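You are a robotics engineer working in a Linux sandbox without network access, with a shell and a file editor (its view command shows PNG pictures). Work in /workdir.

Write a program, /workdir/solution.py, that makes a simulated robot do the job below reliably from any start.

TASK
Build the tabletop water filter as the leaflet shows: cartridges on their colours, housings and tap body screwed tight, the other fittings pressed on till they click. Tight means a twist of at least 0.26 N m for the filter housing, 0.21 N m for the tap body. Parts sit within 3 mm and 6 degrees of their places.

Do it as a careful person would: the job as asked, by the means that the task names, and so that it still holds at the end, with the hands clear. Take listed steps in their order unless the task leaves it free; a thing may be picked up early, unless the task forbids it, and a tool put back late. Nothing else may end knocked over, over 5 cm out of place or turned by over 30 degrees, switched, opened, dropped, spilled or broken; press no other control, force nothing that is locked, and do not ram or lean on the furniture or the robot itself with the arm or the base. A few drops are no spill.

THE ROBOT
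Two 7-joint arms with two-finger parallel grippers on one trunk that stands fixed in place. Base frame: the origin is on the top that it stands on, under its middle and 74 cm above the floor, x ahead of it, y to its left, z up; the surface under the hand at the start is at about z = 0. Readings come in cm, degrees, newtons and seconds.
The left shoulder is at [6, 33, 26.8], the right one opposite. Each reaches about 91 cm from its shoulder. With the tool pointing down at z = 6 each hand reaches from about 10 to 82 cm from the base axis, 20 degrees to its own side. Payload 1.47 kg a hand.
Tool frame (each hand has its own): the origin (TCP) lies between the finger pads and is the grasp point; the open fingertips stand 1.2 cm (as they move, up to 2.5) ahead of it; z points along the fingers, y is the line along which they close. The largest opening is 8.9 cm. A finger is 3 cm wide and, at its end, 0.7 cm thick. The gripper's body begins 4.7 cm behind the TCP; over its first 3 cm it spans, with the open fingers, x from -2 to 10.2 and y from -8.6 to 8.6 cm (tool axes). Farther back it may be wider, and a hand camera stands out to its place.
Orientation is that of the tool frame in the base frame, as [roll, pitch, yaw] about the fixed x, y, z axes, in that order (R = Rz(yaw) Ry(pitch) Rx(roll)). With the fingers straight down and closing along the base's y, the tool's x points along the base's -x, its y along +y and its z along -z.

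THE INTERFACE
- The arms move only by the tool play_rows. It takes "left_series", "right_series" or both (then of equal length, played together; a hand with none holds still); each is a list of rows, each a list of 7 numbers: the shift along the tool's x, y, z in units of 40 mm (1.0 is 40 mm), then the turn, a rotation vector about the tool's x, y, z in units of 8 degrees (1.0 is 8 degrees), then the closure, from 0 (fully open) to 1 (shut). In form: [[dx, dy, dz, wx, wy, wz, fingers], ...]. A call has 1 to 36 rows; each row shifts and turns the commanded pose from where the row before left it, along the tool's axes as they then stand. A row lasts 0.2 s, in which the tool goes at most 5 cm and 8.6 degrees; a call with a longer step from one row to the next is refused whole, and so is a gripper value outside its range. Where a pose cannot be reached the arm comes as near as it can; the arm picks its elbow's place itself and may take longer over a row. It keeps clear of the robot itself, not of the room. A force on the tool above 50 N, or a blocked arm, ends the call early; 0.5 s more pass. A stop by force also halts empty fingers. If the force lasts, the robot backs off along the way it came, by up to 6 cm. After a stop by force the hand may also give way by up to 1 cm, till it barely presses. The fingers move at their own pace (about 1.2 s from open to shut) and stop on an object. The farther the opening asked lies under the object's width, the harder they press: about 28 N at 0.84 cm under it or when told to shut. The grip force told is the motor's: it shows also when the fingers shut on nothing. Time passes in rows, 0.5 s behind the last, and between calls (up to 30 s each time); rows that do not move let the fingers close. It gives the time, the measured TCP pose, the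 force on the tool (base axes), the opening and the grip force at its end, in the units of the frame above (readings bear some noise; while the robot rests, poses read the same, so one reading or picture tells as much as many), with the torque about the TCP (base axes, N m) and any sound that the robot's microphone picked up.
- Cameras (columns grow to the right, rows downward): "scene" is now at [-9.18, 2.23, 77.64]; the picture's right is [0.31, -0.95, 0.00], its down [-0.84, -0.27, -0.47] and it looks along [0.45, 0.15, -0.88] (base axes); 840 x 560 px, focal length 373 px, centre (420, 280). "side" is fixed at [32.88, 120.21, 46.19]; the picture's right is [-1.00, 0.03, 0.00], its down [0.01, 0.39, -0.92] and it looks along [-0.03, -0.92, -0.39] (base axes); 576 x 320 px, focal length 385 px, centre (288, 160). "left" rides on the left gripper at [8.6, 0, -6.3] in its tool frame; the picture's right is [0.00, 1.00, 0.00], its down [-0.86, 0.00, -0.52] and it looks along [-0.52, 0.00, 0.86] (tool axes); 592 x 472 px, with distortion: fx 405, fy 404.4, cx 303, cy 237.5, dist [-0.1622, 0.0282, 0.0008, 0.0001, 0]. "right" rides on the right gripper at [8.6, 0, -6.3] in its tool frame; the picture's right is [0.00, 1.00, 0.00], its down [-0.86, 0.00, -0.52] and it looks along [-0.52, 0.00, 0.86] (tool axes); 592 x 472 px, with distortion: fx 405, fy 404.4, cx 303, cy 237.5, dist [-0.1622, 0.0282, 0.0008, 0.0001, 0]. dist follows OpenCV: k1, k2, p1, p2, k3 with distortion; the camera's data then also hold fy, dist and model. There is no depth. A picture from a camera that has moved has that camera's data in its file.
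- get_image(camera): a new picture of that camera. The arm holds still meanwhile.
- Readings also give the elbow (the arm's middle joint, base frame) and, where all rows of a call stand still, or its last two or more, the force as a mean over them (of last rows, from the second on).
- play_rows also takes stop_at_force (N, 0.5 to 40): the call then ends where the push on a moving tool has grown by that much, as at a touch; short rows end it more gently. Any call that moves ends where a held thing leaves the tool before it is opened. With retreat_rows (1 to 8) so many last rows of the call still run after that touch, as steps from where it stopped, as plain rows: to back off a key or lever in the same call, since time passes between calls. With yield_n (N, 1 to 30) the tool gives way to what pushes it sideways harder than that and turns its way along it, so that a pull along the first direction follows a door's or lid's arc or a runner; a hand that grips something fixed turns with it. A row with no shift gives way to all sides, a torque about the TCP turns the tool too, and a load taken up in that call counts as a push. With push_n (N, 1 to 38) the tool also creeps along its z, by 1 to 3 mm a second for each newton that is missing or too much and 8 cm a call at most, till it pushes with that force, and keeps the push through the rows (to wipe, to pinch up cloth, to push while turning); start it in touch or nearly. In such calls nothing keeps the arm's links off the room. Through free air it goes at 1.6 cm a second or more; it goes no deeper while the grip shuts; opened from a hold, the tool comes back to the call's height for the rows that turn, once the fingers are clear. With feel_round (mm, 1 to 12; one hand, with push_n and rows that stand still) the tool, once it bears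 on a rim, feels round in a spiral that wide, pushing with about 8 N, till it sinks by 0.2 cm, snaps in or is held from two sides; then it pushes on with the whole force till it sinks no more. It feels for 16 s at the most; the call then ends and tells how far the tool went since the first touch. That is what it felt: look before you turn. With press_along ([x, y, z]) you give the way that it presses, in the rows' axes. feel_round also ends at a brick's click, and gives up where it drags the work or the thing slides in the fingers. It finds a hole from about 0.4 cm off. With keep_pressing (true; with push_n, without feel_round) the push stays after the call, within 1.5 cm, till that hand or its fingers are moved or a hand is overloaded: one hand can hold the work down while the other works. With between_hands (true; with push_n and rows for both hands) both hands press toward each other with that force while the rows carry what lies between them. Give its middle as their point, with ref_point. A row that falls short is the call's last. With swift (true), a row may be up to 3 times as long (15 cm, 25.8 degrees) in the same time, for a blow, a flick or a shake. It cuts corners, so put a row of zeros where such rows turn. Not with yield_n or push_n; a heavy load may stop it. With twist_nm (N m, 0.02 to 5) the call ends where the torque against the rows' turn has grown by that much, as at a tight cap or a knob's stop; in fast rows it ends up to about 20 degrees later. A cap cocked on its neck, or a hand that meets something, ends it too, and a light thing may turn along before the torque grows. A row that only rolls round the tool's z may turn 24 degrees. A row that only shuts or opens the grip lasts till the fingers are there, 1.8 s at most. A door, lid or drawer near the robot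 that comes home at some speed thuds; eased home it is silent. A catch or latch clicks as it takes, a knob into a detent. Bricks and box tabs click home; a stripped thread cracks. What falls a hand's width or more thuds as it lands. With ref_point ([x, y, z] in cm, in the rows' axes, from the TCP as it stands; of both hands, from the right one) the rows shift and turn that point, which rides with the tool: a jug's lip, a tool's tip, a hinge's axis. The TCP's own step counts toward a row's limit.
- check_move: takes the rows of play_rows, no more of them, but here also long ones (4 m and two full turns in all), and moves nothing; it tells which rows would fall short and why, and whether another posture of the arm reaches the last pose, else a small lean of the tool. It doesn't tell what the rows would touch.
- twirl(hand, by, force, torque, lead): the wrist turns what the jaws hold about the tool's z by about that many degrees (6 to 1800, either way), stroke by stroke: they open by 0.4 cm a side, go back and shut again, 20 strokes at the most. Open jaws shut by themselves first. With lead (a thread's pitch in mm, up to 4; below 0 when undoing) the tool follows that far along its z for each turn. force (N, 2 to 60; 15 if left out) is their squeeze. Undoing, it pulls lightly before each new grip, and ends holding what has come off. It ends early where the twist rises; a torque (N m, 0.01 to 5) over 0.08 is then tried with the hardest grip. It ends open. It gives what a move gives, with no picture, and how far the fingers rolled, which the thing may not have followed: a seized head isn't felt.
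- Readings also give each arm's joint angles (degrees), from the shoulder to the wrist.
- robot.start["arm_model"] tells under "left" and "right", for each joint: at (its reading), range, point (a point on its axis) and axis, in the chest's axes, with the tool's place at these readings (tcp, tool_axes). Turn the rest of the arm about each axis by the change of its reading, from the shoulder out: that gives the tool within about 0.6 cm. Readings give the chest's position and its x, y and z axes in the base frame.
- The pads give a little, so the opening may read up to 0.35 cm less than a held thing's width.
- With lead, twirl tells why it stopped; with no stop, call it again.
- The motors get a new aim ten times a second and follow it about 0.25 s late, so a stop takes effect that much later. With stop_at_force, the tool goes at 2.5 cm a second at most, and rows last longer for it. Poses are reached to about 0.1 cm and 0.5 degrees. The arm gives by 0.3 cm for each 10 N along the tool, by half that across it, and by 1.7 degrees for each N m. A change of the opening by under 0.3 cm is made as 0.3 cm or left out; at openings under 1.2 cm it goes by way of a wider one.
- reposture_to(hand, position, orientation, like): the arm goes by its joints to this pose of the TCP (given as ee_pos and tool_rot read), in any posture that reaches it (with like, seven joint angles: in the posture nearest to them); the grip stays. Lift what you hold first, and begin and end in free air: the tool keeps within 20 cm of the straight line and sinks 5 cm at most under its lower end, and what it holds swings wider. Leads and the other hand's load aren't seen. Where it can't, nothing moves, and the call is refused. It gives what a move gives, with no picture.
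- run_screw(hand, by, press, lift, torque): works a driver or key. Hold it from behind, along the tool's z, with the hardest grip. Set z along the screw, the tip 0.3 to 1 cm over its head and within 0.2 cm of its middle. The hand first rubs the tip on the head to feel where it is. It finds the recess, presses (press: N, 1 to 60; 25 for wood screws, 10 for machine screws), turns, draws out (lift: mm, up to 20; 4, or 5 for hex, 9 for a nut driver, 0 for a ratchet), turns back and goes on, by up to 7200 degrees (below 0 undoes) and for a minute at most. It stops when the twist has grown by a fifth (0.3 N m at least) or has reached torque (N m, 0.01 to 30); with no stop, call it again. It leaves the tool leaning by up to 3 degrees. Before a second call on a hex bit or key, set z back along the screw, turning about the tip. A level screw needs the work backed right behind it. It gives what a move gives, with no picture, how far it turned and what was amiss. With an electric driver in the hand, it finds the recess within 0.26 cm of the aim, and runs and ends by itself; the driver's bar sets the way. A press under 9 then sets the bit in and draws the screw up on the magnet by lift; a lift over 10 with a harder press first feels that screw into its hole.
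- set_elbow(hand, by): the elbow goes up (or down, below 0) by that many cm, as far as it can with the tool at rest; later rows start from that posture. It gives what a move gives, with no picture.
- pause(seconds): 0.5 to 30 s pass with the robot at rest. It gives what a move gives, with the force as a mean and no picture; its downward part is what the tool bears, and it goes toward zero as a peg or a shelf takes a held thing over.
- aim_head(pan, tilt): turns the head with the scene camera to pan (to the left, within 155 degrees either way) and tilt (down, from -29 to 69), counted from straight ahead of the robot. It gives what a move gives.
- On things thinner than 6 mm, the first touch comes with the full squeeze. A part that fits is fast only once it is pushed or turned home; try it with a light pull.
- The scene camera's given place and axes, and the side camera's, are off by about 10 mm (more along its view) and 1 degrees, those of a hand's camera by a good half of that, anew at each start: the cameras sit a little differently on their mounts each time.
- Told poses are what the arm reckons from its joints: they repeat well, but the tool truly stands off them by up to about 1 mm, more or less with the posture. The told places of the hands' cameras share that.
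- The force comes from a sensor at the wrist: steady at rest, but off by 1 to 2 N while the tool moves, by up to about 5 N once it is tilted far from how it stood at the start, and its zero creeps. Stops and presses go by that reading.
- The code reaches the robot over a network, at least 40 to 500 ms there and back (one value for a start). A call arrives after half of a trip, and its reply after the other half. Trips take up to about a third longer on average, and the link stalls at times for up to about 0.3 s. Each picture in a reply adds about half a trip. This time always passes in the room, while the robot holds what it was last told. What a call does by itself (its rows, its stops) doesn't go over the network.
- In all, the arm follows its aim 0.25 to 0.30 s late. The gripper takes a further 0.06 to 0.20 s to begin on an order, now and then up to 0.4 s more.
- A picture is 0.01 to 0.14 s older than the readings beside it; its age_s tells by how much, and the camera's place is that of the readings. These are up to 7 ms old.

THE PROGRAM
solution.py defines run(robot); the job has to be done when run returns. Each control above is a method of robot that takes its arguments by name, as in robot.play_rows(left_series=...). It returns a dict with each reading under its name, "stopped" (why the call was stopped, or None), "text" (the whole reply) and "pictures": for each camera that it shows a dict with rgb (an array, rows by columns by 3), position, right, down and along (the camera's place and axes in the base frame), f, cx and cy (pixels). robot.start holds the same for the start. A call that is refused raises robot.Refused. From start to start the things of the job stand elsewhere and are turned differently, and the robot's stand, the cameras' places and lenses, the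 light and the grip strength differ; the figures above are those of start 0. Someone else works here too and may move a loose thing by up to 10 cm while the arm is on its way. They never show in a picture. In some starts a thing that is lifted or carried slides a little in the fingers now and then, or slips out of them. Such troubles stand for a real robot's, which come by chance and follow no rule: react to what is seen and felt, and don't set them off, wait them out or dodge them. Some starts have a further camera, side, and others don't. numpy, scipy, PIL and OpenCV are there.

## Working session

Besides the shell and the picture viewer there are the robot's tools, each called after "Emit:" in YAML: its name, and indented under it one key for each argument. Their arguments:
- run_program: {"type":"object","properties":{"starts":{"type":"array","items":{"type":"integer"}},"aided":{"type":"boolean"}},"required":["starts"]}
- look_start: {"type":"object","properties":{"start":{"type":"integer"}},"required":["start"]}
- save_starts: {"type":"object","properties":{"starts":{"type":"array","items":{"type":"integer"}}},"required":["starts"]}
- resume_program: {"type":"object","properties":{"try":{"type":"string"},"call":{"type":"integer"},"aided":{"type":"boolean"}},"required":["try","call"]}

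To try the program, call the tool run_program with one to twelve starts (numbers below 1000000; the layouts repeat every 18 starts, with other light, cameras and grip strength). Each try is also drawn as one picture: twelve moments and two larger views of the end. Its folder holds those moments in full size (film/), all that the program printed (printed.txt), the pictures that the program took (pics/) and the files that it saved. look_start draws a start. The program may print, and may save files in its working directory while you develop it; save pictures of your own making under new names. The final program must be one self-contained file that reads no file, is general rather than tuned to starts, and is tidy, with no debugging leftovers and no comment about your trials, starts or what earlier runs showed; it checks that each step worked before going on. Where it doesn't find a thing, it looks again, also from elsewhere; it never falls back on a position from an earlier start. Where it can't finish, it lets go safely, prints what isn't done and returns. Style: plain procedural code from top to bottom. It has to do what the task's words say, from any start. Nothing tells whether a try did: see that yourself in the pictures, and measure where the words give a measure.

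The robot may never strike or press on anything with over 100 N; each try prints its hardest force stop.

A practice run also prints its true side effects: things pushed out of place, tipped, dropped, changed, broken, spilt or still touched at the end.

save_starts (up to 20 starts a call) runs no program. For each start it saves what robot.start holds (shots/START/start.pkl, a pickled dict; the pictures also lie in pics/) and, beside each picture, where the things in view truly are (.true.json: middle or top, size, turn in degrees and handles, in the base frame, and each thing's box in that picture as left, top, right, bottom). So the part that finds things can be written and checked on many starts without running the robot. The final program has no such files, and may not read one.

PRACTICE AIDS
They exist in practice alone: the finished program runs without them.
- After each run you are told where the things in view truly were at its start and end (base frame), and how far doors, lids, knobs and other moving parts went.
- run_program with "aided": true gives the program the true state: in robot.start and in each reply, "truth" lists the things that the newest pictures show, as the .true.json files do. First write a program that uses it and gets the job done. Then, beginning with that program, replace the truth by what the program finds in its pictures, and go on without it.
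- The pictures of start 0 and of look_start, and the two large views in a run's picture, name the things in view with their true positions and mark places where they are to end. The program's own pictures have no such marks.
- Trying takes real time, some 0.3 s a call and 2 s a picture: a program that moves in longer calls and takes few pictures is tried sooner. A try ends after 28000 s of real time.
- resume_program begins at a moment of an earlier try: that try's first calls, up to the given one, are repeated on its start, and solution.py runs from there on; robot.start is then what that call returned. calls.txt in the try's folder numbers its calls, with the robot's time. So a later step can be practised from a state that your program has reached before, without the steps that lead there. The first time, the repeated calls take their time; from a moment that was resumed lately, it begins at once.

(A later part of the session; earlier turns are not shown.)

```bash
cd /workdir && cat src/75_survey.py src/90_job.py
```

```text
# ---------------------------------------------------------------- taking stock

COUNTS = {kind: 3 if kind in ("ring", "housing") else 1 for kind in LOOKS if kind != "base"}
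FAIR = 0.36  # the least quality of a fit that counts as having found a thing


def lookout(hand, around, distance=40, height=40, tilt=18):
    return from_polar(hand, [SIDE[hand] * around, distance, height, 0, 0, 0]) @ turn((0, 1, 0), tilt)


def lookouts():
    """Two rounds of further (hand, pose) places from which the table is seen."""
    return [[(hand, lookout(hand, around, distance, height, tilt)) for hand in HANDS for around in arounds]
            for arounds, distance, height, tilt in (((-40, 0, 40, 80), 48, 30, 10), ((-70, -20, 20, 60, 120), 32, 28, 0))]


def visit(hand, pose):
    """The picture from a place, in a list that is empty if the hand cannot get there."""
    with suppress(Trouble):
        travel(hand, pose)
        return [look(hand)]
    return []


def spout_on_peg(views):
    """The quality and pose of the spout where it stands on its tray."""
    tray = next(thing for thing in S["things"] if thing["kind"] == "peg tray")
    pose, quality, _ = settle("spout", tray["pose"] @ shift(*PEGS[0], 0.5), views, [], (12, 8, 4, 2), 0.01)
    return 1.2 * quality, pose


def find_missing(views, fallen):
    """Looks in the views for the things whose places are not known; returns the kinds that are still missing."""
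    for kind, count in COUNTS.items():
        lacking = count - sum(thing["kind"] == kind for thing in S["things"])
        if lacking:
            finds = [spout_on_peg(views)] if kind == "spout" else []
            for table in (LOOKS, FALLEN)[:1 + fallen] if fallen or kind != "spout" else ():
                finds += search(kind, table[kind], views, S["things"], lacking, fallen) if kind in table else []
            note("finds", kind, [(quality, middle(SHAPES[kind], pose), pose[2, 2]) for quality, pose in finds]) if fallen else None
            S["things"] += [{"kind": kind, "pose": at_rest(kind, pose)}
                            for quality, pose in best_apart(SHAPES[kind], finds)[:lacking] if quality > FAIR]
    return [kind for kind, count in COUNTS.items() if sum(thing["kind"] == kind for thing in S["things"]) < count]


def survey():
    """Looks over the table, calibrates both hand cameras on the base, and finds the things."""
    x = GROUND[..., 0].astype(np.float32)
    S["table"] = (x > -10) & (x < 75)
    S["furniture"] = cv2.resize(np.where(x > 74, 200, np.clip((x - 45) * 1.45, 0, 29)), MAP_SHAPE[::-1])
    S["room"] = map_room([])
    for hand, around in (("right", 110), ("left", -55), ("left", 0), ("left", 55), ("left", 110),
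                         ("right", -55), ("right", 0), ("right", 55)):
        visit(hand, lookout(hand, around))
    finds = search("base", LOOKS["base"], S["views"], [])
    for places in lookouts():
        finds = finds or search("base", LOOKS["base"], look_from(places), [])
    if not finds:
        raise Trouble("the filter's base was not found")
    base = finds[0][1]
    for hand in ("right", "left"):
        for yaw in (-110, 0, 110):
            visit(hand, pointing_down((*base[:2, 3], 21), bearing(base[:3, 3] - S[hand]["points"][1]) + yaw))
        base, quality = calibrate(hand, [view for view in S["views"] if view["hand"] == hand], base)
        note("calibrated", hand, quality, finds[0][0])
        visit(hand, lookout(hand, 50, 50, 40, 8))
        park(hand)
    for view in S["views"]:
        view.pop("shares", None)
    S["base"] = {"kind": "base", "pose": base}
    S["things"] = [S["base"]]
    learn_room(S["views"], base)
    find_missing(S["views"], False)


def look_from(places):
    """Takes a picture from each (hand, pose) that can be reached."""
    views = []
    for hand, pose in places:
        park(OTHER[hand])
        S[hand]["grip"] = FULL_OPEN
        views += visit(hand, pose) if free_way(hand, pose, MARGINS[:1]) else []
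    return views


def over(hand, point, yaw):
    """A place from which the hand's camera looks down on a point; yaw counts from the arm's own direction."""
    place = polar(hand, pointing_down(point + 4 * heading(bearing(point - S[hand]["points"][1]) + yaw), 0))
    return hand, from_polar(hand, [place[0], np.clip(place[1], 30, 62), 25, 0, 0, yaw])


def seek(kind, hand=None, point=None):
    """Looks for a missing thing: round the point where it was last, then all over the table from two heights."""
    S["searches"] += 1
    S["room"], views, rounds = map_room(S["things"]), [], lookouts()
    if hand:
        rounds = [[over(hand, point, yaw) for yaw in (-50, 50)],
                  [over(hand, point + 10 * heading(yaw), yaw - 120) for yaw in (0, 120, 240)]] + rounds
    for places in rounds:
        views += look_from(places)
        if kind not in find_missing(views, True):
            return

# ---------------------------------------------------------------- the job

def on_deck(at, height=0.0):
    return shift(*at, DECK + height)


STEPS = ([("ring", on_deck(at)) for at in SOCKETS.values()]
         + [(colour + " cartridge", on_deck(at)) for colour, at in SOCKETS.items()]
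         + [("housing", on_deck(at, 0.45)) for at in SOCKETS.values()]
         + [("tap washer", on_deck(STUD)), ("drip well", on_deck(WELL_FRAME)), ("mineral cartridge", on_deck(STUBS["pink"])),
            ("drip grid", on_deck(WELL_FRAME, 0.35)), ("tap body", on_deck(STUD, 0.6)),
            ("flow knob", on_deck(STUBS["blue"])), ("orange elbow", on_deck(STUBS["orange"])),
            ("red elbow", on_deck(STUBS["red"])), ("gauge", on_deck(STUBS["grey"])), ("spout", on_deck(STUD, 5.6))])


def choose(kind, goal, banned):
    """A loose thing of the kind, and the way for its next move."""
    if not any(thing["kind"] == kind and not thing.get("mounted") for thing in S["things"]):
        seek(kind)
    loose = [thing for thing in S["things"] if thing["kind"] == kind and not thing.get("mounted")]
    trouble = Trouble("it was not found")
    astray = [thing for thing in loose if np.linalg.norm((thing["pose"] - goal)[:2, 3]) < 4]
    candidates = astray or sorted(loose, key=lambda thing: not upright(thing["pose"]))
    for bans, thing in product((banned, [])[:1 + bool(banned)], candidates):
        try:
            return thing, plan(thing, goal, bans)
        except Trouble as error:
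            trouble = error
    raise trouble


def free_hand(thing, way):
    """Leaves the hand empty and clear, with what it held standing at a free spot."""
    hand, kind = way["hand"], thing["kind"]
    if S[hand]["load"] is None:
        if opening(hand) < way["width"] + 0.4:
            set_grip(hand, way["width"] + 2 * way["gap"])
        return rise(hand, np.clip(lacking_height(tool(hand), tool_points(hand), map_room(S["things"]), 0), 0, 12))
    if not comes_free(thing, way):
        return
    rise(hand, 10 if kind == "housing" and way["final"] else 3)
    way["grasp"], rest = inverse(S[hand]["held"]), way["goal"]
    rest = shift(*-middle(SHAPES[kind], rest)[:2], -lowest(kind, rest)) @ rest
    for S["margin"] in MARGINS[:2]:
        for aside in list(islice(ways_aside(kind, rest, way, hand, tool(hand)[:3, 3] * (1, 1, 0), S["room"]), 0, 20, 2)):
            with suppress(Trouble):
                return set_down(thing, aside)
    raise Trouble("there is no free spot for it")


def move(thing, way, banned):
    """Makes one move of a thing. If that fails, the hand is freed and the hold is not tried again."""
    grip = way["hand"], thing["pose"] @ way["grasp"]
    try:
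        take(thing, way)
        if DECK in supports(thing["kind"], thing["pose"][:3, 3]) and not comes_free(thing, way):
            return
        if way["final"]:
            fit(thing, way)
        else:
            set_down(thing, way)
    except Trouble as trouble:
        note("TROUBLE", trouble, said())
        banned.append(grip)
        free_hand(thing, way)


def mount(kind, place):
    """Puts a thing of the kind in its place on the base, by way of free spots where it has to be gripped anew."""
    banned, S["searches"] = [], 0
    for _ in range(12):
        thing, way = choose(kind, S["base"]["pose"] @ place, banned)
        hand, S["room"] = way["hand"], map_room(S["things"])
        note("PLAN", kind, hand, way["final"], lean(thing["pose"] @ way["grasp"]), lean(way["goal"] @ way["grasp"]), way["width"], way["gap"], thing["pose"][:3, 3])
        try:
            move(thing, way, banned)
        except Moved as trouble:
            note("MOVED", trouble)
            continue
        except Lost as trouble:
            note("LOST", trouble, said())
            last = thing["pose"] if S[hand]["load"] is None else tool(hand) @ S[hand]["held"]
            S["things"], S[hand]["load"] = others_than(thing), None
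            seek(kind, hand, middle(SHAPES[kind], last))
        if thing.get("mounted"):
            return
    raise Trouble("it did not go on in many tries")


def withdraw():
    """Sets down whatever is still held, and takes both arms out of the way."""
    for hand in sorted(HANDS, key=lambda hand: hand != S["busy"]):
        with suppress(Trouble, Lost, Halt):
            if S[hand]["load"] is not None:
                lower(hand, raised(tool(hand), -tool(hand)[2, 3]), 4, 0)
                S[hand]["load"] = None
                set_grip(hand, opening(hand) + 0.8)
                rise(hand, 10)
            S["room"] = map_room(S["things"])
            park(hand)


def run(robot):
    S.clear()
    S.update(robot=robot, reading=robot.start, views=[], fine={}, things=[], heard="", busy=None, bumps=0)
    learn_arms(robot.start)
    steps = list(STEPS)
    try:
        survey()
        while steps:
            mount(*steps[0])
            steps.pop(0)
    except (Trouble, Lost, Halt) as trouble:
        print("Stopped, because %s. Not done: %s." % (trouble, ", ".join(kind for kind, _ in steps)))
    withdraw()
```

```bash
cd /workdir && cat src/80_handle.py
```

```text
# ---------------------------------------------------------------- taking a thing

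GIVE = np.array([[0.025, 0, 0.016], [0, 0.011, 0], [0.016, 0, 0.05]])  # of the tool in cm per N: outward, across, up


def set_grip(hand, width):
    S[hand]["grip"] = width
    command("play_rows", **{hand + "_series": rows_through(np.eye(4), [np.eye(4)], width)})


def rise(hand, height):
    play(hand, line(tool(hand), raised(tool(hand), height)))


def lower(hand, aim, newtons, slow=1.0, slant=UP):
    """Goes over the aim and down to it, slowly on the last stretch, till a touch; returns how far it stays above it."""
    height = max(tool(hand)[2, 3] - aim[2, 3], 0)
    over, near = raised(aim, height, slant), raised(aim, min(slow, height), slant)
    play(hand, line(tool(hand), over) + line(over, near, 0.5) + line(near, aim, 0.2), stop_at_force=newtons)
    return tool(hand)[2, 3] - aim[2, 3]


def give(hand, force):
    """The shift that takes this force off a tool that bears on something."""
    outward = turn(UP, bearing(tool(hand)[:3, 3] - S[hand]["points"][1]))[:3, :3]
    return outward @ GIVE @ outward.T @ force


def holds_it(way):
    return max(way["width"] - (0.75 if way["width"] < 1 else 0.45), 0.1) < opening(way["hand"]) < way["width"] + 0.35


def take(thing, way):
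    """Looks at a thing from just above it, and grips it."""
    hand, kind, grasp, others = way["hand"], thing["kind"], way["grasp"], others_than(thing)
    park(OTHER[hand])
    S["busy"], S[hand]["grip"] = hand, way["width"] + 2 * way["gap"]
    travel(hand, hover_pose(kind, thing["pose"], way))
    if abs(opening(hand) - S[hand]["grip"]) > 0.35:
        set_grip(hand, S[hand]["grip"])
    view = look(hand)
    level, tipped = (best_variant(kind, thing["pose"], [view], others, (20, 10, 5, 3), 0.3, slack) for slack in (0.3, 4))
    quality, pose = tipped if tipped[0] > 1.15 * level[0] else level
    pose = settle(kind, at_rest(kind, pose), [view], others, (3, 2), 0.03, 0.3)[0]
    note("see", kind, quality, inverse(thing["pose"]) @ pose, view=view, pose=pose)
    if quality < FAIR - 0.05 * S["searches"]:
        raise Lost("the %s is not where it was" % kind)
    change, thing["pose"] = inverse(thing["pose"]) @ pose, pose
    S["room"] = map_room(others)
    blocked = all(crowding(raised(pose @ grasp, ease), way["width"], way["gap"] - ease, S["room"], own_map(kind, pose)) is None
                  for ease in (0, 0.15))
    if blocked or np.linalg.norm(change[:3, 3]) > 2 or np.linalg.norm(turn_vector(change)) > 15:
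        raise Moved("the %s lies differently" % kind)
    beyond = 0.25 if kind == "ring" else 0
    tare(hand)
    short = lower(hand, raised(pose @ grasp, -beyond), 6, 0.6, way["slant"]) - beyond
    note("down", kind, short, inverse(pose @ grasp) @ tool(hand), S["reading"]["stopped"])
    if short > (0.15 if kind in DROPPED else 0.4):
        raise Trouble("the fingers met something beside the %s" % kind)
    if felt(hand)[2] > 2:
        play(hand, [shift(*give(hand, felt(hand)[:3] - UP)) @ tool(hand)])
        note("eased", felt(hand), inverse(pose @ grasp) @ tool(hand))
    held = inverse(grasp) @ inverse(pose) @ raised(pose, -short, way["slant"])
    set_grip(hand, 0)
    note("grip", kind, opening(hand), S["reading"][hand + "_gripper_force"])
    if not holds_it(way):
        raise Trouble("the fingers did not get the %s" % kind)
    hold(hand, kind, held)


def hold(hand, kind, held):
    """Keeps the pose of a thing in the tool's frame."""
    S[hand]["held"], S[hand]["load"] = held, carry(held, SHAPES[kind]["points"][::3])


def find_in_hand(view, kind, way):
    """Finds how the thing sits in the fingers; returns whether it has slid."""
    hand, form, sights = way["hand"], SHAPES[kind], [(view, open_part(view))]
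    pads, pose = tool(hand) @ shift(0, 0, fingertip(way["width"]) - 1), tool(hand) @ S[hand]["held"]
    firm, loose = [0.12, 0.05, 0.05, 0.4, 0.6, 2], [0.3, 0.05, 0.3, 0.7, 4, 3]
    if kind == "ring":
        firm, loose = [0.25, 0.25, 0.08, 3, 3, 3], [0.3, 0.25, 0.3, 4, 4, 3]
    best, quality, _ = refine(sights, form, pose, pads, firm, (12, 7, 4, 2, 2))
    downs = [-UP, pads[:3, 2]][:1 + (lean(pads) > 20)]
    slid = [refine(sights, form, shift(*down * far) @ pads @ turn((0, 1, 0), angle) @ inverse(pads) @ pose, pads, loose, (12, 5))
            for down in downs for far in (0, 0.5, 1, 1.5) for angle in (0, -8, 8, -16, 16)]
    other, other_quality, _ = refine(sights, form, max(slid, key=lambda fit: fit[1])[0], pads, loose, (4, 2, 2))
    note("held", kind, quality, inverse(pads) @ best @ inverse(pose) @ pads, "|", other_quality, inverse(pads) @ other @ inverse(pose) @ pads, view=view, pose=other if other_quality > 1.15 * quality + 0.02 else best)
    if other_quality > 1.15 * quality + 0.02:
        best = other
    hold(hand, kind, inverse(tool(hand)) @ best)
    change = inverse(pose) @ best
    return np.linalg.norm(change[:3, 3]) > 0.5 or np.linalg.norm(turn_vector(change)) > 5


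def find_base(view, way):
    """Fits the base anew, and moves the way's goal and all that is mounted with it; returns whether it has shifted."""
    base, form, axes = S["base"]["pose"], SHAPES["base"], shift(*way["goal"][:3, 3])
    sights = [(view, open_part(view, hiders(view, "base", base, S["things"])))]
    pose, quality, _ = refine(sights, form, base, axes, [0.3, 0.3, 0.1, 0.05, 0.05, 1], (10, 5, 3, 2))
    shown = pick(sights[0][1], project(view, before(view, base), outline(view, form, before(view, base))[0])).sum()
    for doubt, offsets in ((0.4, [(0, 0)]), (0.25, product((-8, -4, 0, 4, 8), repeat=2))):
        if quality < doubt and shown > 40:
            wide = max((refine(sights, form, shift(x, y, 0) @ base, axes, [2, 2, 0.1, 0.05, 0.05, 6], (50, 30, 16, 8, 4, 2))
                        for x, y in offsets), key=lambda fit: fit[1])
            pose, quality = wide[:2] if wide[1] > max(1.3 * quality, 0.38) else (pose, quality)
    change, goal = pose @ inverse(base), way["goal"]
    note("base", "base", quality, shown, inverse(goal) @ change @ goal, view=view if quality < 0.45 else None, pose=pose)
    way["goal"], S["base"]["pose"] = change @ goal, pose
    for thing in S["things"]:
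        if thing.get("mounted"):
            thing["pose"] = change @ thing["pose"]
    return np.linalg.norm((way["goal"] - goal)[:3, 3]) > 0.6


# ---------------------------------------------------------------- putting it down

PRESSED = ("mineral cartridge", "flow knob", "gauge", "orange elbow", "red elbow", "spout")
FLIMSY = ("ring", "tap washer", "drip well", "drip grid")  # a push would tip these in the fingers
TRIALS = ((0, 0), (-0.17, 0), (0.17, 0), (-0.08, 0.15), (0.08, -0.15), (0.08, 0.15), (-0.08, -0.15), (-0.34, 0), (0.34, 0))


def aim_of(kind, way):
    """The tool's pose for letting the thing go."""
    way["grasp"] = inverse(S[way["hand"]]["held"])
    return release_pose(kind, way["goal"], way) @ way["grasp"]


def bring(thing, way, height):
    """Carries the thing to that height over its goal, and there sees where exactly both are."""
    hand, kind = way["hand"], thing["kind"]
    for _ in range(3):
        travel(hand, raised(aim_of(kind, way), height))
        if not sight(thing, way):
            return
        if crowding(aim_of(kind, way), way["width"], 0.2, S["room"], EMPTY["near"]) is None:
            raise Trouble("the %s has slid in the fingers" % kind)


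def sight(thing, way):
    """Takes a picture of the held thing over its goal; returns whether either has shifted."""
    hand = way["hand"]
    if opening(hand) < way["width"] / 8:
        raise Lost("the %s has slipped out" % thing["kind"])
    view = look(hand)
    slid = find_in_hand(view, thing["kind"], way)
    thing["pose"] = tool(hand) @ S[hand]["held"]
    if way["final"] and find_base(view, way):
        S["room"] = map_room(others_than(thing))
        return True
    return slid


def let_go(thing, way):
    hand = way["hand"]
    thing["pose"] = at_rest(thing["kind"], tool(hand) @ S[hand]["held"])
    S[hand]["load"] = None
    set_grip(hand, max(opening(hand), way["width"]) + 0.6)
    rise(hand, 7)


def comes_free(thing, way):
    """Lifts the held thing with a light pull; returns whether it came. One that sits fast is left where it is."""
    hand = way["hand"]
    if not play(hand, line(tool(hand), raised(tool(hand), 1.2), 0.15), stop_at_force=10):
        return True
    let_go(thing, way)
    if thing["kind"] not in PRESSED:
        raise Halt("the %s is stuck" % thing["kind"])
    thing["mounted"] = True
    return False


def set_down(thing, way):
    """Leaves the thing at a free spot."""
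    bring(thing, way, 2.5)
    short = lower(way["hand"], raised(aim_of(thing["kind"], way), -0.4), 4) - 0.4
    note("set", thing["kind"], short)
    if short > 0.5:
        raise Trouble("the spot for the %s is not free" % thing["kind"])
    let_go(thing, way)


def clicked():
    return "snap" in S["heard"] or "click" in S["heard"]


def push(hand, forces, floor=-np.inf):
    """Pushes straight down with one force after the other, till a click or the floor is reached; then lets up."""
    start, sent = tool(hand), np.zeros(3)
    for newtons in forces:
        lacking = felt(hand)[:3] - newtons * UP
        if clicked() or tool(hand)[2, 3] < floor:
            break
        if lacking[2] < -1.5:
            step = give(hand, lacking)
            play(hand, [shift(*step) @ tool(hand)] * 2)
            sent += step
            note("push", newtons, felt(hand)[:3], (tool(hand) - start)[:3, 3], S["heard"])
    play(hand, [shift(*((tool(hand) - start)[:3, 3] - sent)) @ tool(hand)])


def insert(thing, way):
    """Brings the thing onto its seat, as far as it goes with a light push; where it catches, tries round about."""
    hand, kind = way["hand"], thing["kind"]
    entry, beyond = ENTRY[kind], 0 if kind in DROPPED else 0.3
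    limit = entry + 0.35 if kind in SCREWED else np.clip(entry - 0.5, 0.3, 0.75)
    bring(thing, way, hover_height(kind, way))
    tare(hand)
    if kind == "housing" and (lower(hand, raised(aim_of(kind, way), entry + 2), 5, 0) > 0.5 or sight(thing, way)):
        raise Trouble("the housing does not go over its cartridge")
    aim = aim_of(kind, way)
    for offset in TRIALS:
        offset = turn(UP, bearing(aim[:3, 0]))[:3, :3] @ (*offset, -beyond)
        short = lower(hand, shift(*offset) @ aim, 3.5, entry + beyond + 0.3) - beyond
        note("touch", kind, short, turn(UP, -bearing(aim[:3, 0]))[:2, :2] @ (tool(hand)[:2, 3] - aim[:2, 3]), felt(hand), S["heard"])
        if short > entry + 0.6:
            break
        for forces in ((6,), (11,) * 4) if kind not in FLIMSY else ((2.5,),):
            if short > limit and not clicked():
                push(hand, forces, aim[2, 3] + limit - 0.1)
                short = lower(hand, raised(tool(hand), aim[2, 3] - beyond - tool(hand)[2, 3]), 3.5, 3) - beyond
                note("felt", kind, short, turn(UP, -bearing(aim[:3, 0]))[:2, :2] @ (tool(hand)[:2, 3] - aim[:2, 3]), S["heard"])
        if short < limit or clicked():
            return
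        rise(hand, entry + 0.4 - short)
    raise Trouble("the %s does not go onto its seat" % kind)


def about(point, degrees):
    """The pose that turns about the upright through a point."""
    return placed(*point, degrees) @ shift(*-point)


def free_turn(hand, pose, width, sense):
    """How far the upright tool can turn from the pose, to the left (1) or to the right (-1), up to 280 degrees."""
    angles, others = joints(hand), rest_of_robot(hand)
    angles[6] += roll_sense(hand) * turn_vector(inverse(tool(hand)) @ pose)[2]
    for angle in range(10, 281, 10):
        angles[6] -= roll_sense(hand) * sense * 10
        if (abs(angles[6]) > ROLL_LIMIT - 8 or not is_clear(hand, angles, hand_points(width), others, S["room"])
                or crowding(pose @ turn(UP, -sense * angle), width, 0.45, S["room"], EMPTY["near"]) is None):
            return angle - 10
    return 280


def roll_rows(degrees, pace, width):
    """Rows that roll the tool about its own axis."""
    count = int(abs(degrees) / pace) + 1
    return rows_through(np.eye(4), [turn(UP, degrees * (k + 1) / count) for k in range(count)], width)


def tighten(hand, twist):
    """Turns on in small steps; returns whether the thing then bears the twist with some to spare."""
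    start = tool(hand)
    while felt(hand)[5] < 1.2 * twist and turn_vector(inverse(start) @ tool(hand))[2] < 15:
        step = np.clip(5 * (1.5 * twist - felt(hand)[5]), 0.7, 2)
        check_free(hand, play(hand, [tool(hand) @ turn(UP, step)] * 2))
        note("twist", felt(hand)[5], bearing(tool(hand)[:3, 0]), S["heard"])
    return felt(hand)[5] > 1.1 * twist


def stroke(hand, kind, width, height, axis, pace):
    """Turns the held thing as far as there is room, pressing lightly; returns the angle, and whether the twist rose."""
    start, guard = tool(hand), {"push_n": 5, "twist_nm": 1.3 * SCREWED[kind]}
    span = max(free_turn(hand, pointing_down((*start[:2, 3], height), bearing(start[:3, 0])), width, -1), 20)
    if axis is None:
        stopped = command("play_rows", **{hand + "_series": roll_rows(span, pace, 0)}, **guard)["stopped"]
    else:
        stopped = play(hand, [about(axis, -angle) @ start for angle in np.linspace(0, span, int(span / 8.4) + 2)[1:]], **guard)
    return (bearing(start[:3, 0]) - bearing(tool(hand)[:3, 0]) + 20) % 360 - 20, stopped or felt(hand)[5] > SCREWED[kind]


def grip_anew(hand, width, height, axis):
    """Opens, rolls back and grips again: upright on the axis if that is given, or else giving way to a side force."""
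    aside = give(hand, felt(hand)[:3] * (0.5, 0.5, 0))
    set_grip(hand, width + 0.9)
    pose = shift(*aside[:2], height - tool(hand)[2, 3]) @ tool(hand)
    pose = pose if axis is None else pointing_down((*axis[:2], height), bearing(pose[:3, 0]))
    rows = rows_through(tool(hand), line(tool(hand), pose), width + 0.9)
    rows += roll_rows(-free_turn(hand, pose, width, 1), 23.9, width + 0.9) + roll_rows(0, 1, width + 0.9)
    S[hand]["grip"] = 0
    command("play_rows", **{hand + "_series": rows + roll_rows(0, 1, 0)})


def screw(thing, way):
    """Screws the thing on, stroke by stroke, till it is tight, and watches that it sinks on its thread."""
    hand, kind, width = way["hand"], thing["kind"], way["width"]
    axis, height = (tool(hand) @ S[hand]["held"])[:3, 3], way["goal"][2, 3] + way["tips"] + fingertip(width) + 0.1
    turned = sunk = 0
    while turned < min(400 + 4000 * sunk, 2200):
        start = tool(hand)
        angle, stiff = stroke(hand, kind, width, height, axis, 23.9 if turned < 470 else 8.4)
        turned, sunk = turned + max(angle, 20), sunk + start[2, 3] - tool(hand)[2, 3]
        note("stroke", kind, angle, turned, sunk, (tool(hand) - start)[:3, 3], felt(hand), bool(stiff))
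        if stiff and tighten(hand, SCREWED[kind]):
            if sunk < 0.3:
                raise Trouble("the %s has jammed on its thread" % kind)
            return
        grip_anew(hand, width, height, axis)
        axis = None
    raise Trouble("the %s does not come tight" % kind)


def touch(thing, way, point):
    """Sets the shut fingertips of the better placed hand on a point of a thing in its place; returns that hand."""
    kind, S["deadline"] = thing["kind"], np.inf
    best = next(ways_to_take(kind, shift(*point), touches(kind), S["room"], [], EMPTY["near"]), None)
    if best is None:
        raise Trouble("no fingertip gets at the %s" % kind)
    hand = way["hand"] = S["busy"] = best["hand"]
    aim, S[hand]["grip"] = shift(*point) @ best["grasp"], 0
    park(OTHER[hand])
    travel(hand, raised(aim, 2.5, best["slant"]))
    set_grip(hand, 0)
    tare(hand)
    short = lower(hand, raised(aim, -0.4), 4, 1.8, best["slant"]) - 0.4
    note("bear", kind, hand, short, lean(aim))
    return hand


def press_home(thing, way):
    """Presses on the top of a fitting with the fingertips, harder than a grip can."""
    top = way["goal"][:3, 3] + SHAPES[thing["kind"]]["points"][:, 2].max() * UP
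    hand = touch(thing, way, top)
    push(hand, (12, 22, 30, 36), top[2] - 1.5)
    rise(hand, 7)


def wipe_down(thing, way):
    """Wipes outward the side on which a ring has caught on its socket, so that it drops."""
    high_side = heading(bearing(-thing["pose"][:3, 2]))
    hand = touch(thing, way, way["goal"][:3, 3] + 2.5 * high_side + 1.5 * UP)
    play(hand, [raised(tool(hand), -0.4)] * 2)
    note("wipe", felt(hand))
    play(hand, [shift(*(0.45 * high_side)) @ tool(hand)] * 3)
    rise(hand, 7)


def seen_on_seat(view, kind, goal, others):
    """The pose in which a picture shows a thing that was left on its seat: home, too high, or caught on one side."""
    form, height = SHAPES.get("seated " + kind, SHAPES[kind]), ENTRY[kind] or 1.25
    socket = [(SHAPES["socket"], goal)] if kind == "ring" else []
    sights = [(view, open_part(view, hiders(view, kind, goal, others) + socket))]
    guesses = [goal, raised(goal, 0.6)] + [
        goal @ shift(*(0.15 * heading(side) + height / 2 * UP)) @ turn(heading(side - 90), 10.5 * height)
        for side in range(0, 360, 45) if kind in FLIMSY]
    fits = [refine(sights, form, guess, guess, [0.15, 0.15, 0.3, 2, 2, 8], (10, 6, 4, 2, 2)) for guess in guesses]
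    return max(fits, key=lambda fit: fit[1] * (1.1 if fit is fits[0] else 1))[:2]


def in_place(thing, way):
    """Whether a picture shows the thing in its place; keeps where it is seen."""
    kind, view = thing["kind"], look(way["hand"])
    thing["pose"] = way["goal"]
    find_base(view, way)
    thing["pose"], quality = seen_on_seat(view, kind, way["goal"], others_than(thing))
    off = inverse(way["goal"]) @ thing["pose"]
    note("after", kind, quality, off, "true", true_rel(_TN.get(kind, kind), way["goal"]), view=view, pose=thing["pose"])
    return (quality > 0.2 and np.linalg.norm(off[:2, 3]) < 0.35 and off[2, 3] < max(0.35, 0.7 * ENTRY[kind])
            and np.linalg.norm(turn_vector(off)[:2]) < 4.5)


def fit(thing, way):
    """Puts the held thing in its place, and makes sure that it is there."""
    hand, kind, S["heard"] = way["hand"], thing["kind"], ""
    insert(thing, way)
    if kind in PRESSED:
        push(hand, (11, 17, 17, 22, 22, 26, 26))
    if kind in SCREWED:
        screw(thing, way)
    let_go(thing, way)
    if kind in PRESSED and kind != "spout" and not clicked():
        press_home(thing, way)
    seated = in_place(thing, way)
    for _ in range(4):
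        if kind == "ring" and not seated:
            wipe_down(thing, way)
            seated = in_place(thing, way)
    if not (clicked() if kind in PRESSED else seated or kind in SCREWED):
        raise Trouble("the %s does not sit right" % kind)
    thing.update(pose=way["goal"], mounted=True)
```

```bash
cd /workdir; cat x/full.py; cat dev.py; cat build.py; cat t45.py; cat t43.py
```

```text
def _start(robot):
    robot=_Rec(robot); S.clear(); S.update(robot=robot,reading=robot.start,views=[],fine={},heard='',searches=0,busy=None,things=[],bumps=0)
    return robot
def _steps(which):
    for k in which:
        kind,loc=STEPS[k]; S['step']=k; S['cap']=min(S['reading']['t']+330,LIMIT); save_state()
        try: mount(kind,loc)
        except Exception as e:
            note('ERROR',kind,repr(e),_tb.format_exc()[-400:] if not isinstance(e,Trouble) else '',said()); print('ERR',kind,repr(e)[:60])
            if any(S[h]['load'] is not None for h in HANDS) or S['bumps'] or S['reading']['t']>LIMIT: return
    S['cap']=1e9; withdraw()
def run(robot):
    t0=_tm.time(); robot=_start(robot); learn_arms(robot.start)
    survey(); note('things',[t['kind'][:5] for t in S['things']])
    _steps(WHICH.get(_ST,range(len(STEPS))))
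    print(round(S['reading']['t']),round(_tm.time()-t0),round(_tm.process_time()))
LIMIT=1550
WHICH={}

# ---- development recorder
import pickle as _pk, time as _tm, os as _os, traceback as _tb
_ST=int(_os.getcwd().split('start')[-1].split('_')[0]) if 'start' in _os.getcwd() else -1
class _Rec:
    def __init__(s, robot):
        s._r=robot; s.start=robot.start; s.Refused=robot.Refused; s.n=0; s.f=open('log.pkl','wb'); _pk.dump(('start',{},robot.start,0),s.f); s.t=_tm.process_time(); s.truth=None
    def __getattr__(s, name):
        def f(**kw):
            cpu=_tm.process_time()-s.t
            if S['reading']['t']>S.get('cap',1e9): S['cap']=1e9; raise TimeoutError('cap')
            try: r=getattr(s._r,name)(**kw)
            except s.Refused as e:
                _pk.dump((name,kw,str(e),cpu),s.f); s.f.flush(); s.n+=1; s.t=_tm.process_time(); raise
            r['wall']=_tm.time(); _pk.dump((name,kw,r,cpu),s.f); s.f.flush(); s.n+=1; s.t=_tm.process_time()
            if name=='get_image': s.truth=r.get('truth')
            return r
        return f
def _fmt(a):
    if isinstance(a,np.ndarray) and a.shape==(4,4): a=np.r_[a[:3,3],turn_vector(a)]
    if isinstance(a,(np.ndarray,list,tuple)): return '['+' '.join(_fmt(x) for x in a)+']'
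    if isinstance(a,(float,np.floating)): return ('%.2f'%a).replace('-0.00','0').replace('0.00','0') if abs(a)<10 else '%.1f'%a
    return str(a)
def note(*a,view=None,pose=None):
    n=getattr(S['robot'],'n',0)
    open('notes.txt','a').write('%d %.0f '%(n,S['reading']['t'])+' '.join(_fmt(x) for x in a)+'\n')
    if view is not None:
        q=project(view,before(view,pose),outline(view,SHAPES[a[1]],before(view,pose),400)[0]); im=view['image'][...,::-1].copy()
        for p in q: cv2.circle(im,tuple(np.round(p*8).astype(int)),3,(0,255,0),-1,cv2.LINE_AA,3)
        _os.makedirs('o',exist_ok=True); cv2.imwrite('o/%04d_%s.jpg'%(n,a[0]),cv2.rotate(im,cv2.ROTATE_180),[1,88])
def save_state():
    _pk.dump({k:v for k,v in S.items() if k not in('robot','views','room','reading')},open('state%04d.pkl'%S['robot'].n,'wb'))
def said():
    t=S['reading']['text']; return ' / '.join(l for l in t.split('\n') if not l.startswith(('left_','right_','chest','head','t:')))[:400]
def true_rel(name,goal):
    T=[t for t in S['robot'].truth or [] if t['name']==name]
    if not T: return None
    t=min(T,key=lambda t:np.linalg.norm(np.array(t['centre'][:2])-goal[:2,3])); return np.r_[np.array(t['centre'][:2])-goal[:2,3],t['foot_top_z'][0]-TOP,t['tilt'],t['yaw']]
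_TN={'housing':'filter housing','ring':'sealing ring','gauge':'pressure gauge'}
import sys,glob
src=''.join(open(f).read().rstrip('\n')+'\n\n' for f in sorted(glob.glob('/workdir/src/*.py'))).rstrip('\n')+'\n'
open('/workdir/core.py','w').write(src)
if len(sys.argv)>1: src+=open('/workdir/dev.py').read()+'\n'+open(sys.argv[1]).read()
if len(sys.argv)>1 or '--final' in sys.argv or True: open('/workdir/solution.py','w').write(src)
from dv import *
import glob
def at(run,st,n):
    L,V=state(run,st,0); F=sorted(glob.glob('runs/%03d_start%d/state*.pkl'%(run,st)))
    S.update(pickle.load(open([f for f in F if int(f[-8:-4])<=n][-1],'rb'))); core.note=lambda *a,**k:None
    S['reading']=[r for _,_,r,_ in L[:n+1] if not isinstance(r,str) and 'left_ee_pos' in r][-1]; S['fine']={}; S['room']=map_room(S['things']); return L,V
if __name__=='__main__':
    L,V=at(14,31,181); print(L[182][2]['text'][-600:]); print(joints('left'),joints('right'),S['park'],S['margin'])
    for n in (181,182):
        S['reading']=[r for _,_,r,_ in L[:n+1] if 'left_ee_pos' in r][-1]; S['margin']=0
        pose,balls=arm_balls('right',joints('right')); others=rest_of_robot('right'); P=tool_points('right'); skin=carry(pose,P)
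        d=np.linalg.norm(skin[:,None]-others[:,:3],axis=2)-others[:,3]; i,j=np.unravel_index(d.argmin(),d.shape); print(n,pose[:3,3].round(1),'skin %.1f %s o%d'%(d.min(),P[i].round(1),j-len(MAST)),others[j].round(1))
        d=np.linalg.norm(balls[9:,None,:3]-others[:,:3],axis=2)-balls[9:,3:]-others[:,3]; i,j=np.unravel_index(d.argmin(),d.shape); print('  ball %.1f b%d o%d'%(d.min(),i+9,j-len(MAST)),others[j].round(1),balls[i+9].round(1))
    choose_park(115)
    for m in MARGINS:
        w=free_way('right',park_pose('right'),(m,)); print(m,w and ([p[:3,3].round(1) for p in w[0]],len(w[1])))
from dv import *
import re
G=pickle.load(open('runs/012_start24/guard.pkl','rb')); L=lg.load(12,24); setup(L); S['margin']=0
for tag,hand,c,around,z,far,width,op,poses,J,J2,text in G:
    if abs(c[1])<10: continue
    m=re.search(r'row (\d+)(?::| \()([^;]*); short by ([\d.]+) cm and ([\d.]+)',text)
    k=int(m.group(1)); r=far-(k-1)+float(m.group(3))
    T=shift(*(np.array([*c,z])+r*heading(around)-poses[0][:3,3]))@poses[0]
    P=hand_points(width); q=carry(T,P); B=standing_balls('left',J2)[:9] if c[1]>10 else arm_balls('right',J)[1][:5]
    d=(np.linalg.norm(q[:,None]-B[:,:3],axis=2)-B[:,3]); i,j=np.unravel_index(d.argmin(),d.shape)
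    if P[i][2]<-3.5: print(tag[0],'ar %4.0f z %2d w %.1f op %.1f r %.1f lean %2.0f gap %.1f'%(around,z,width,op,r,lean(T),d.min()),P[i].round(1),'ball',j,'axis dist %.1f z %.1f'%(np.hypot(*(q[i,:2]-c[:2])),q[i,2]),m.group(2)[:50])
```

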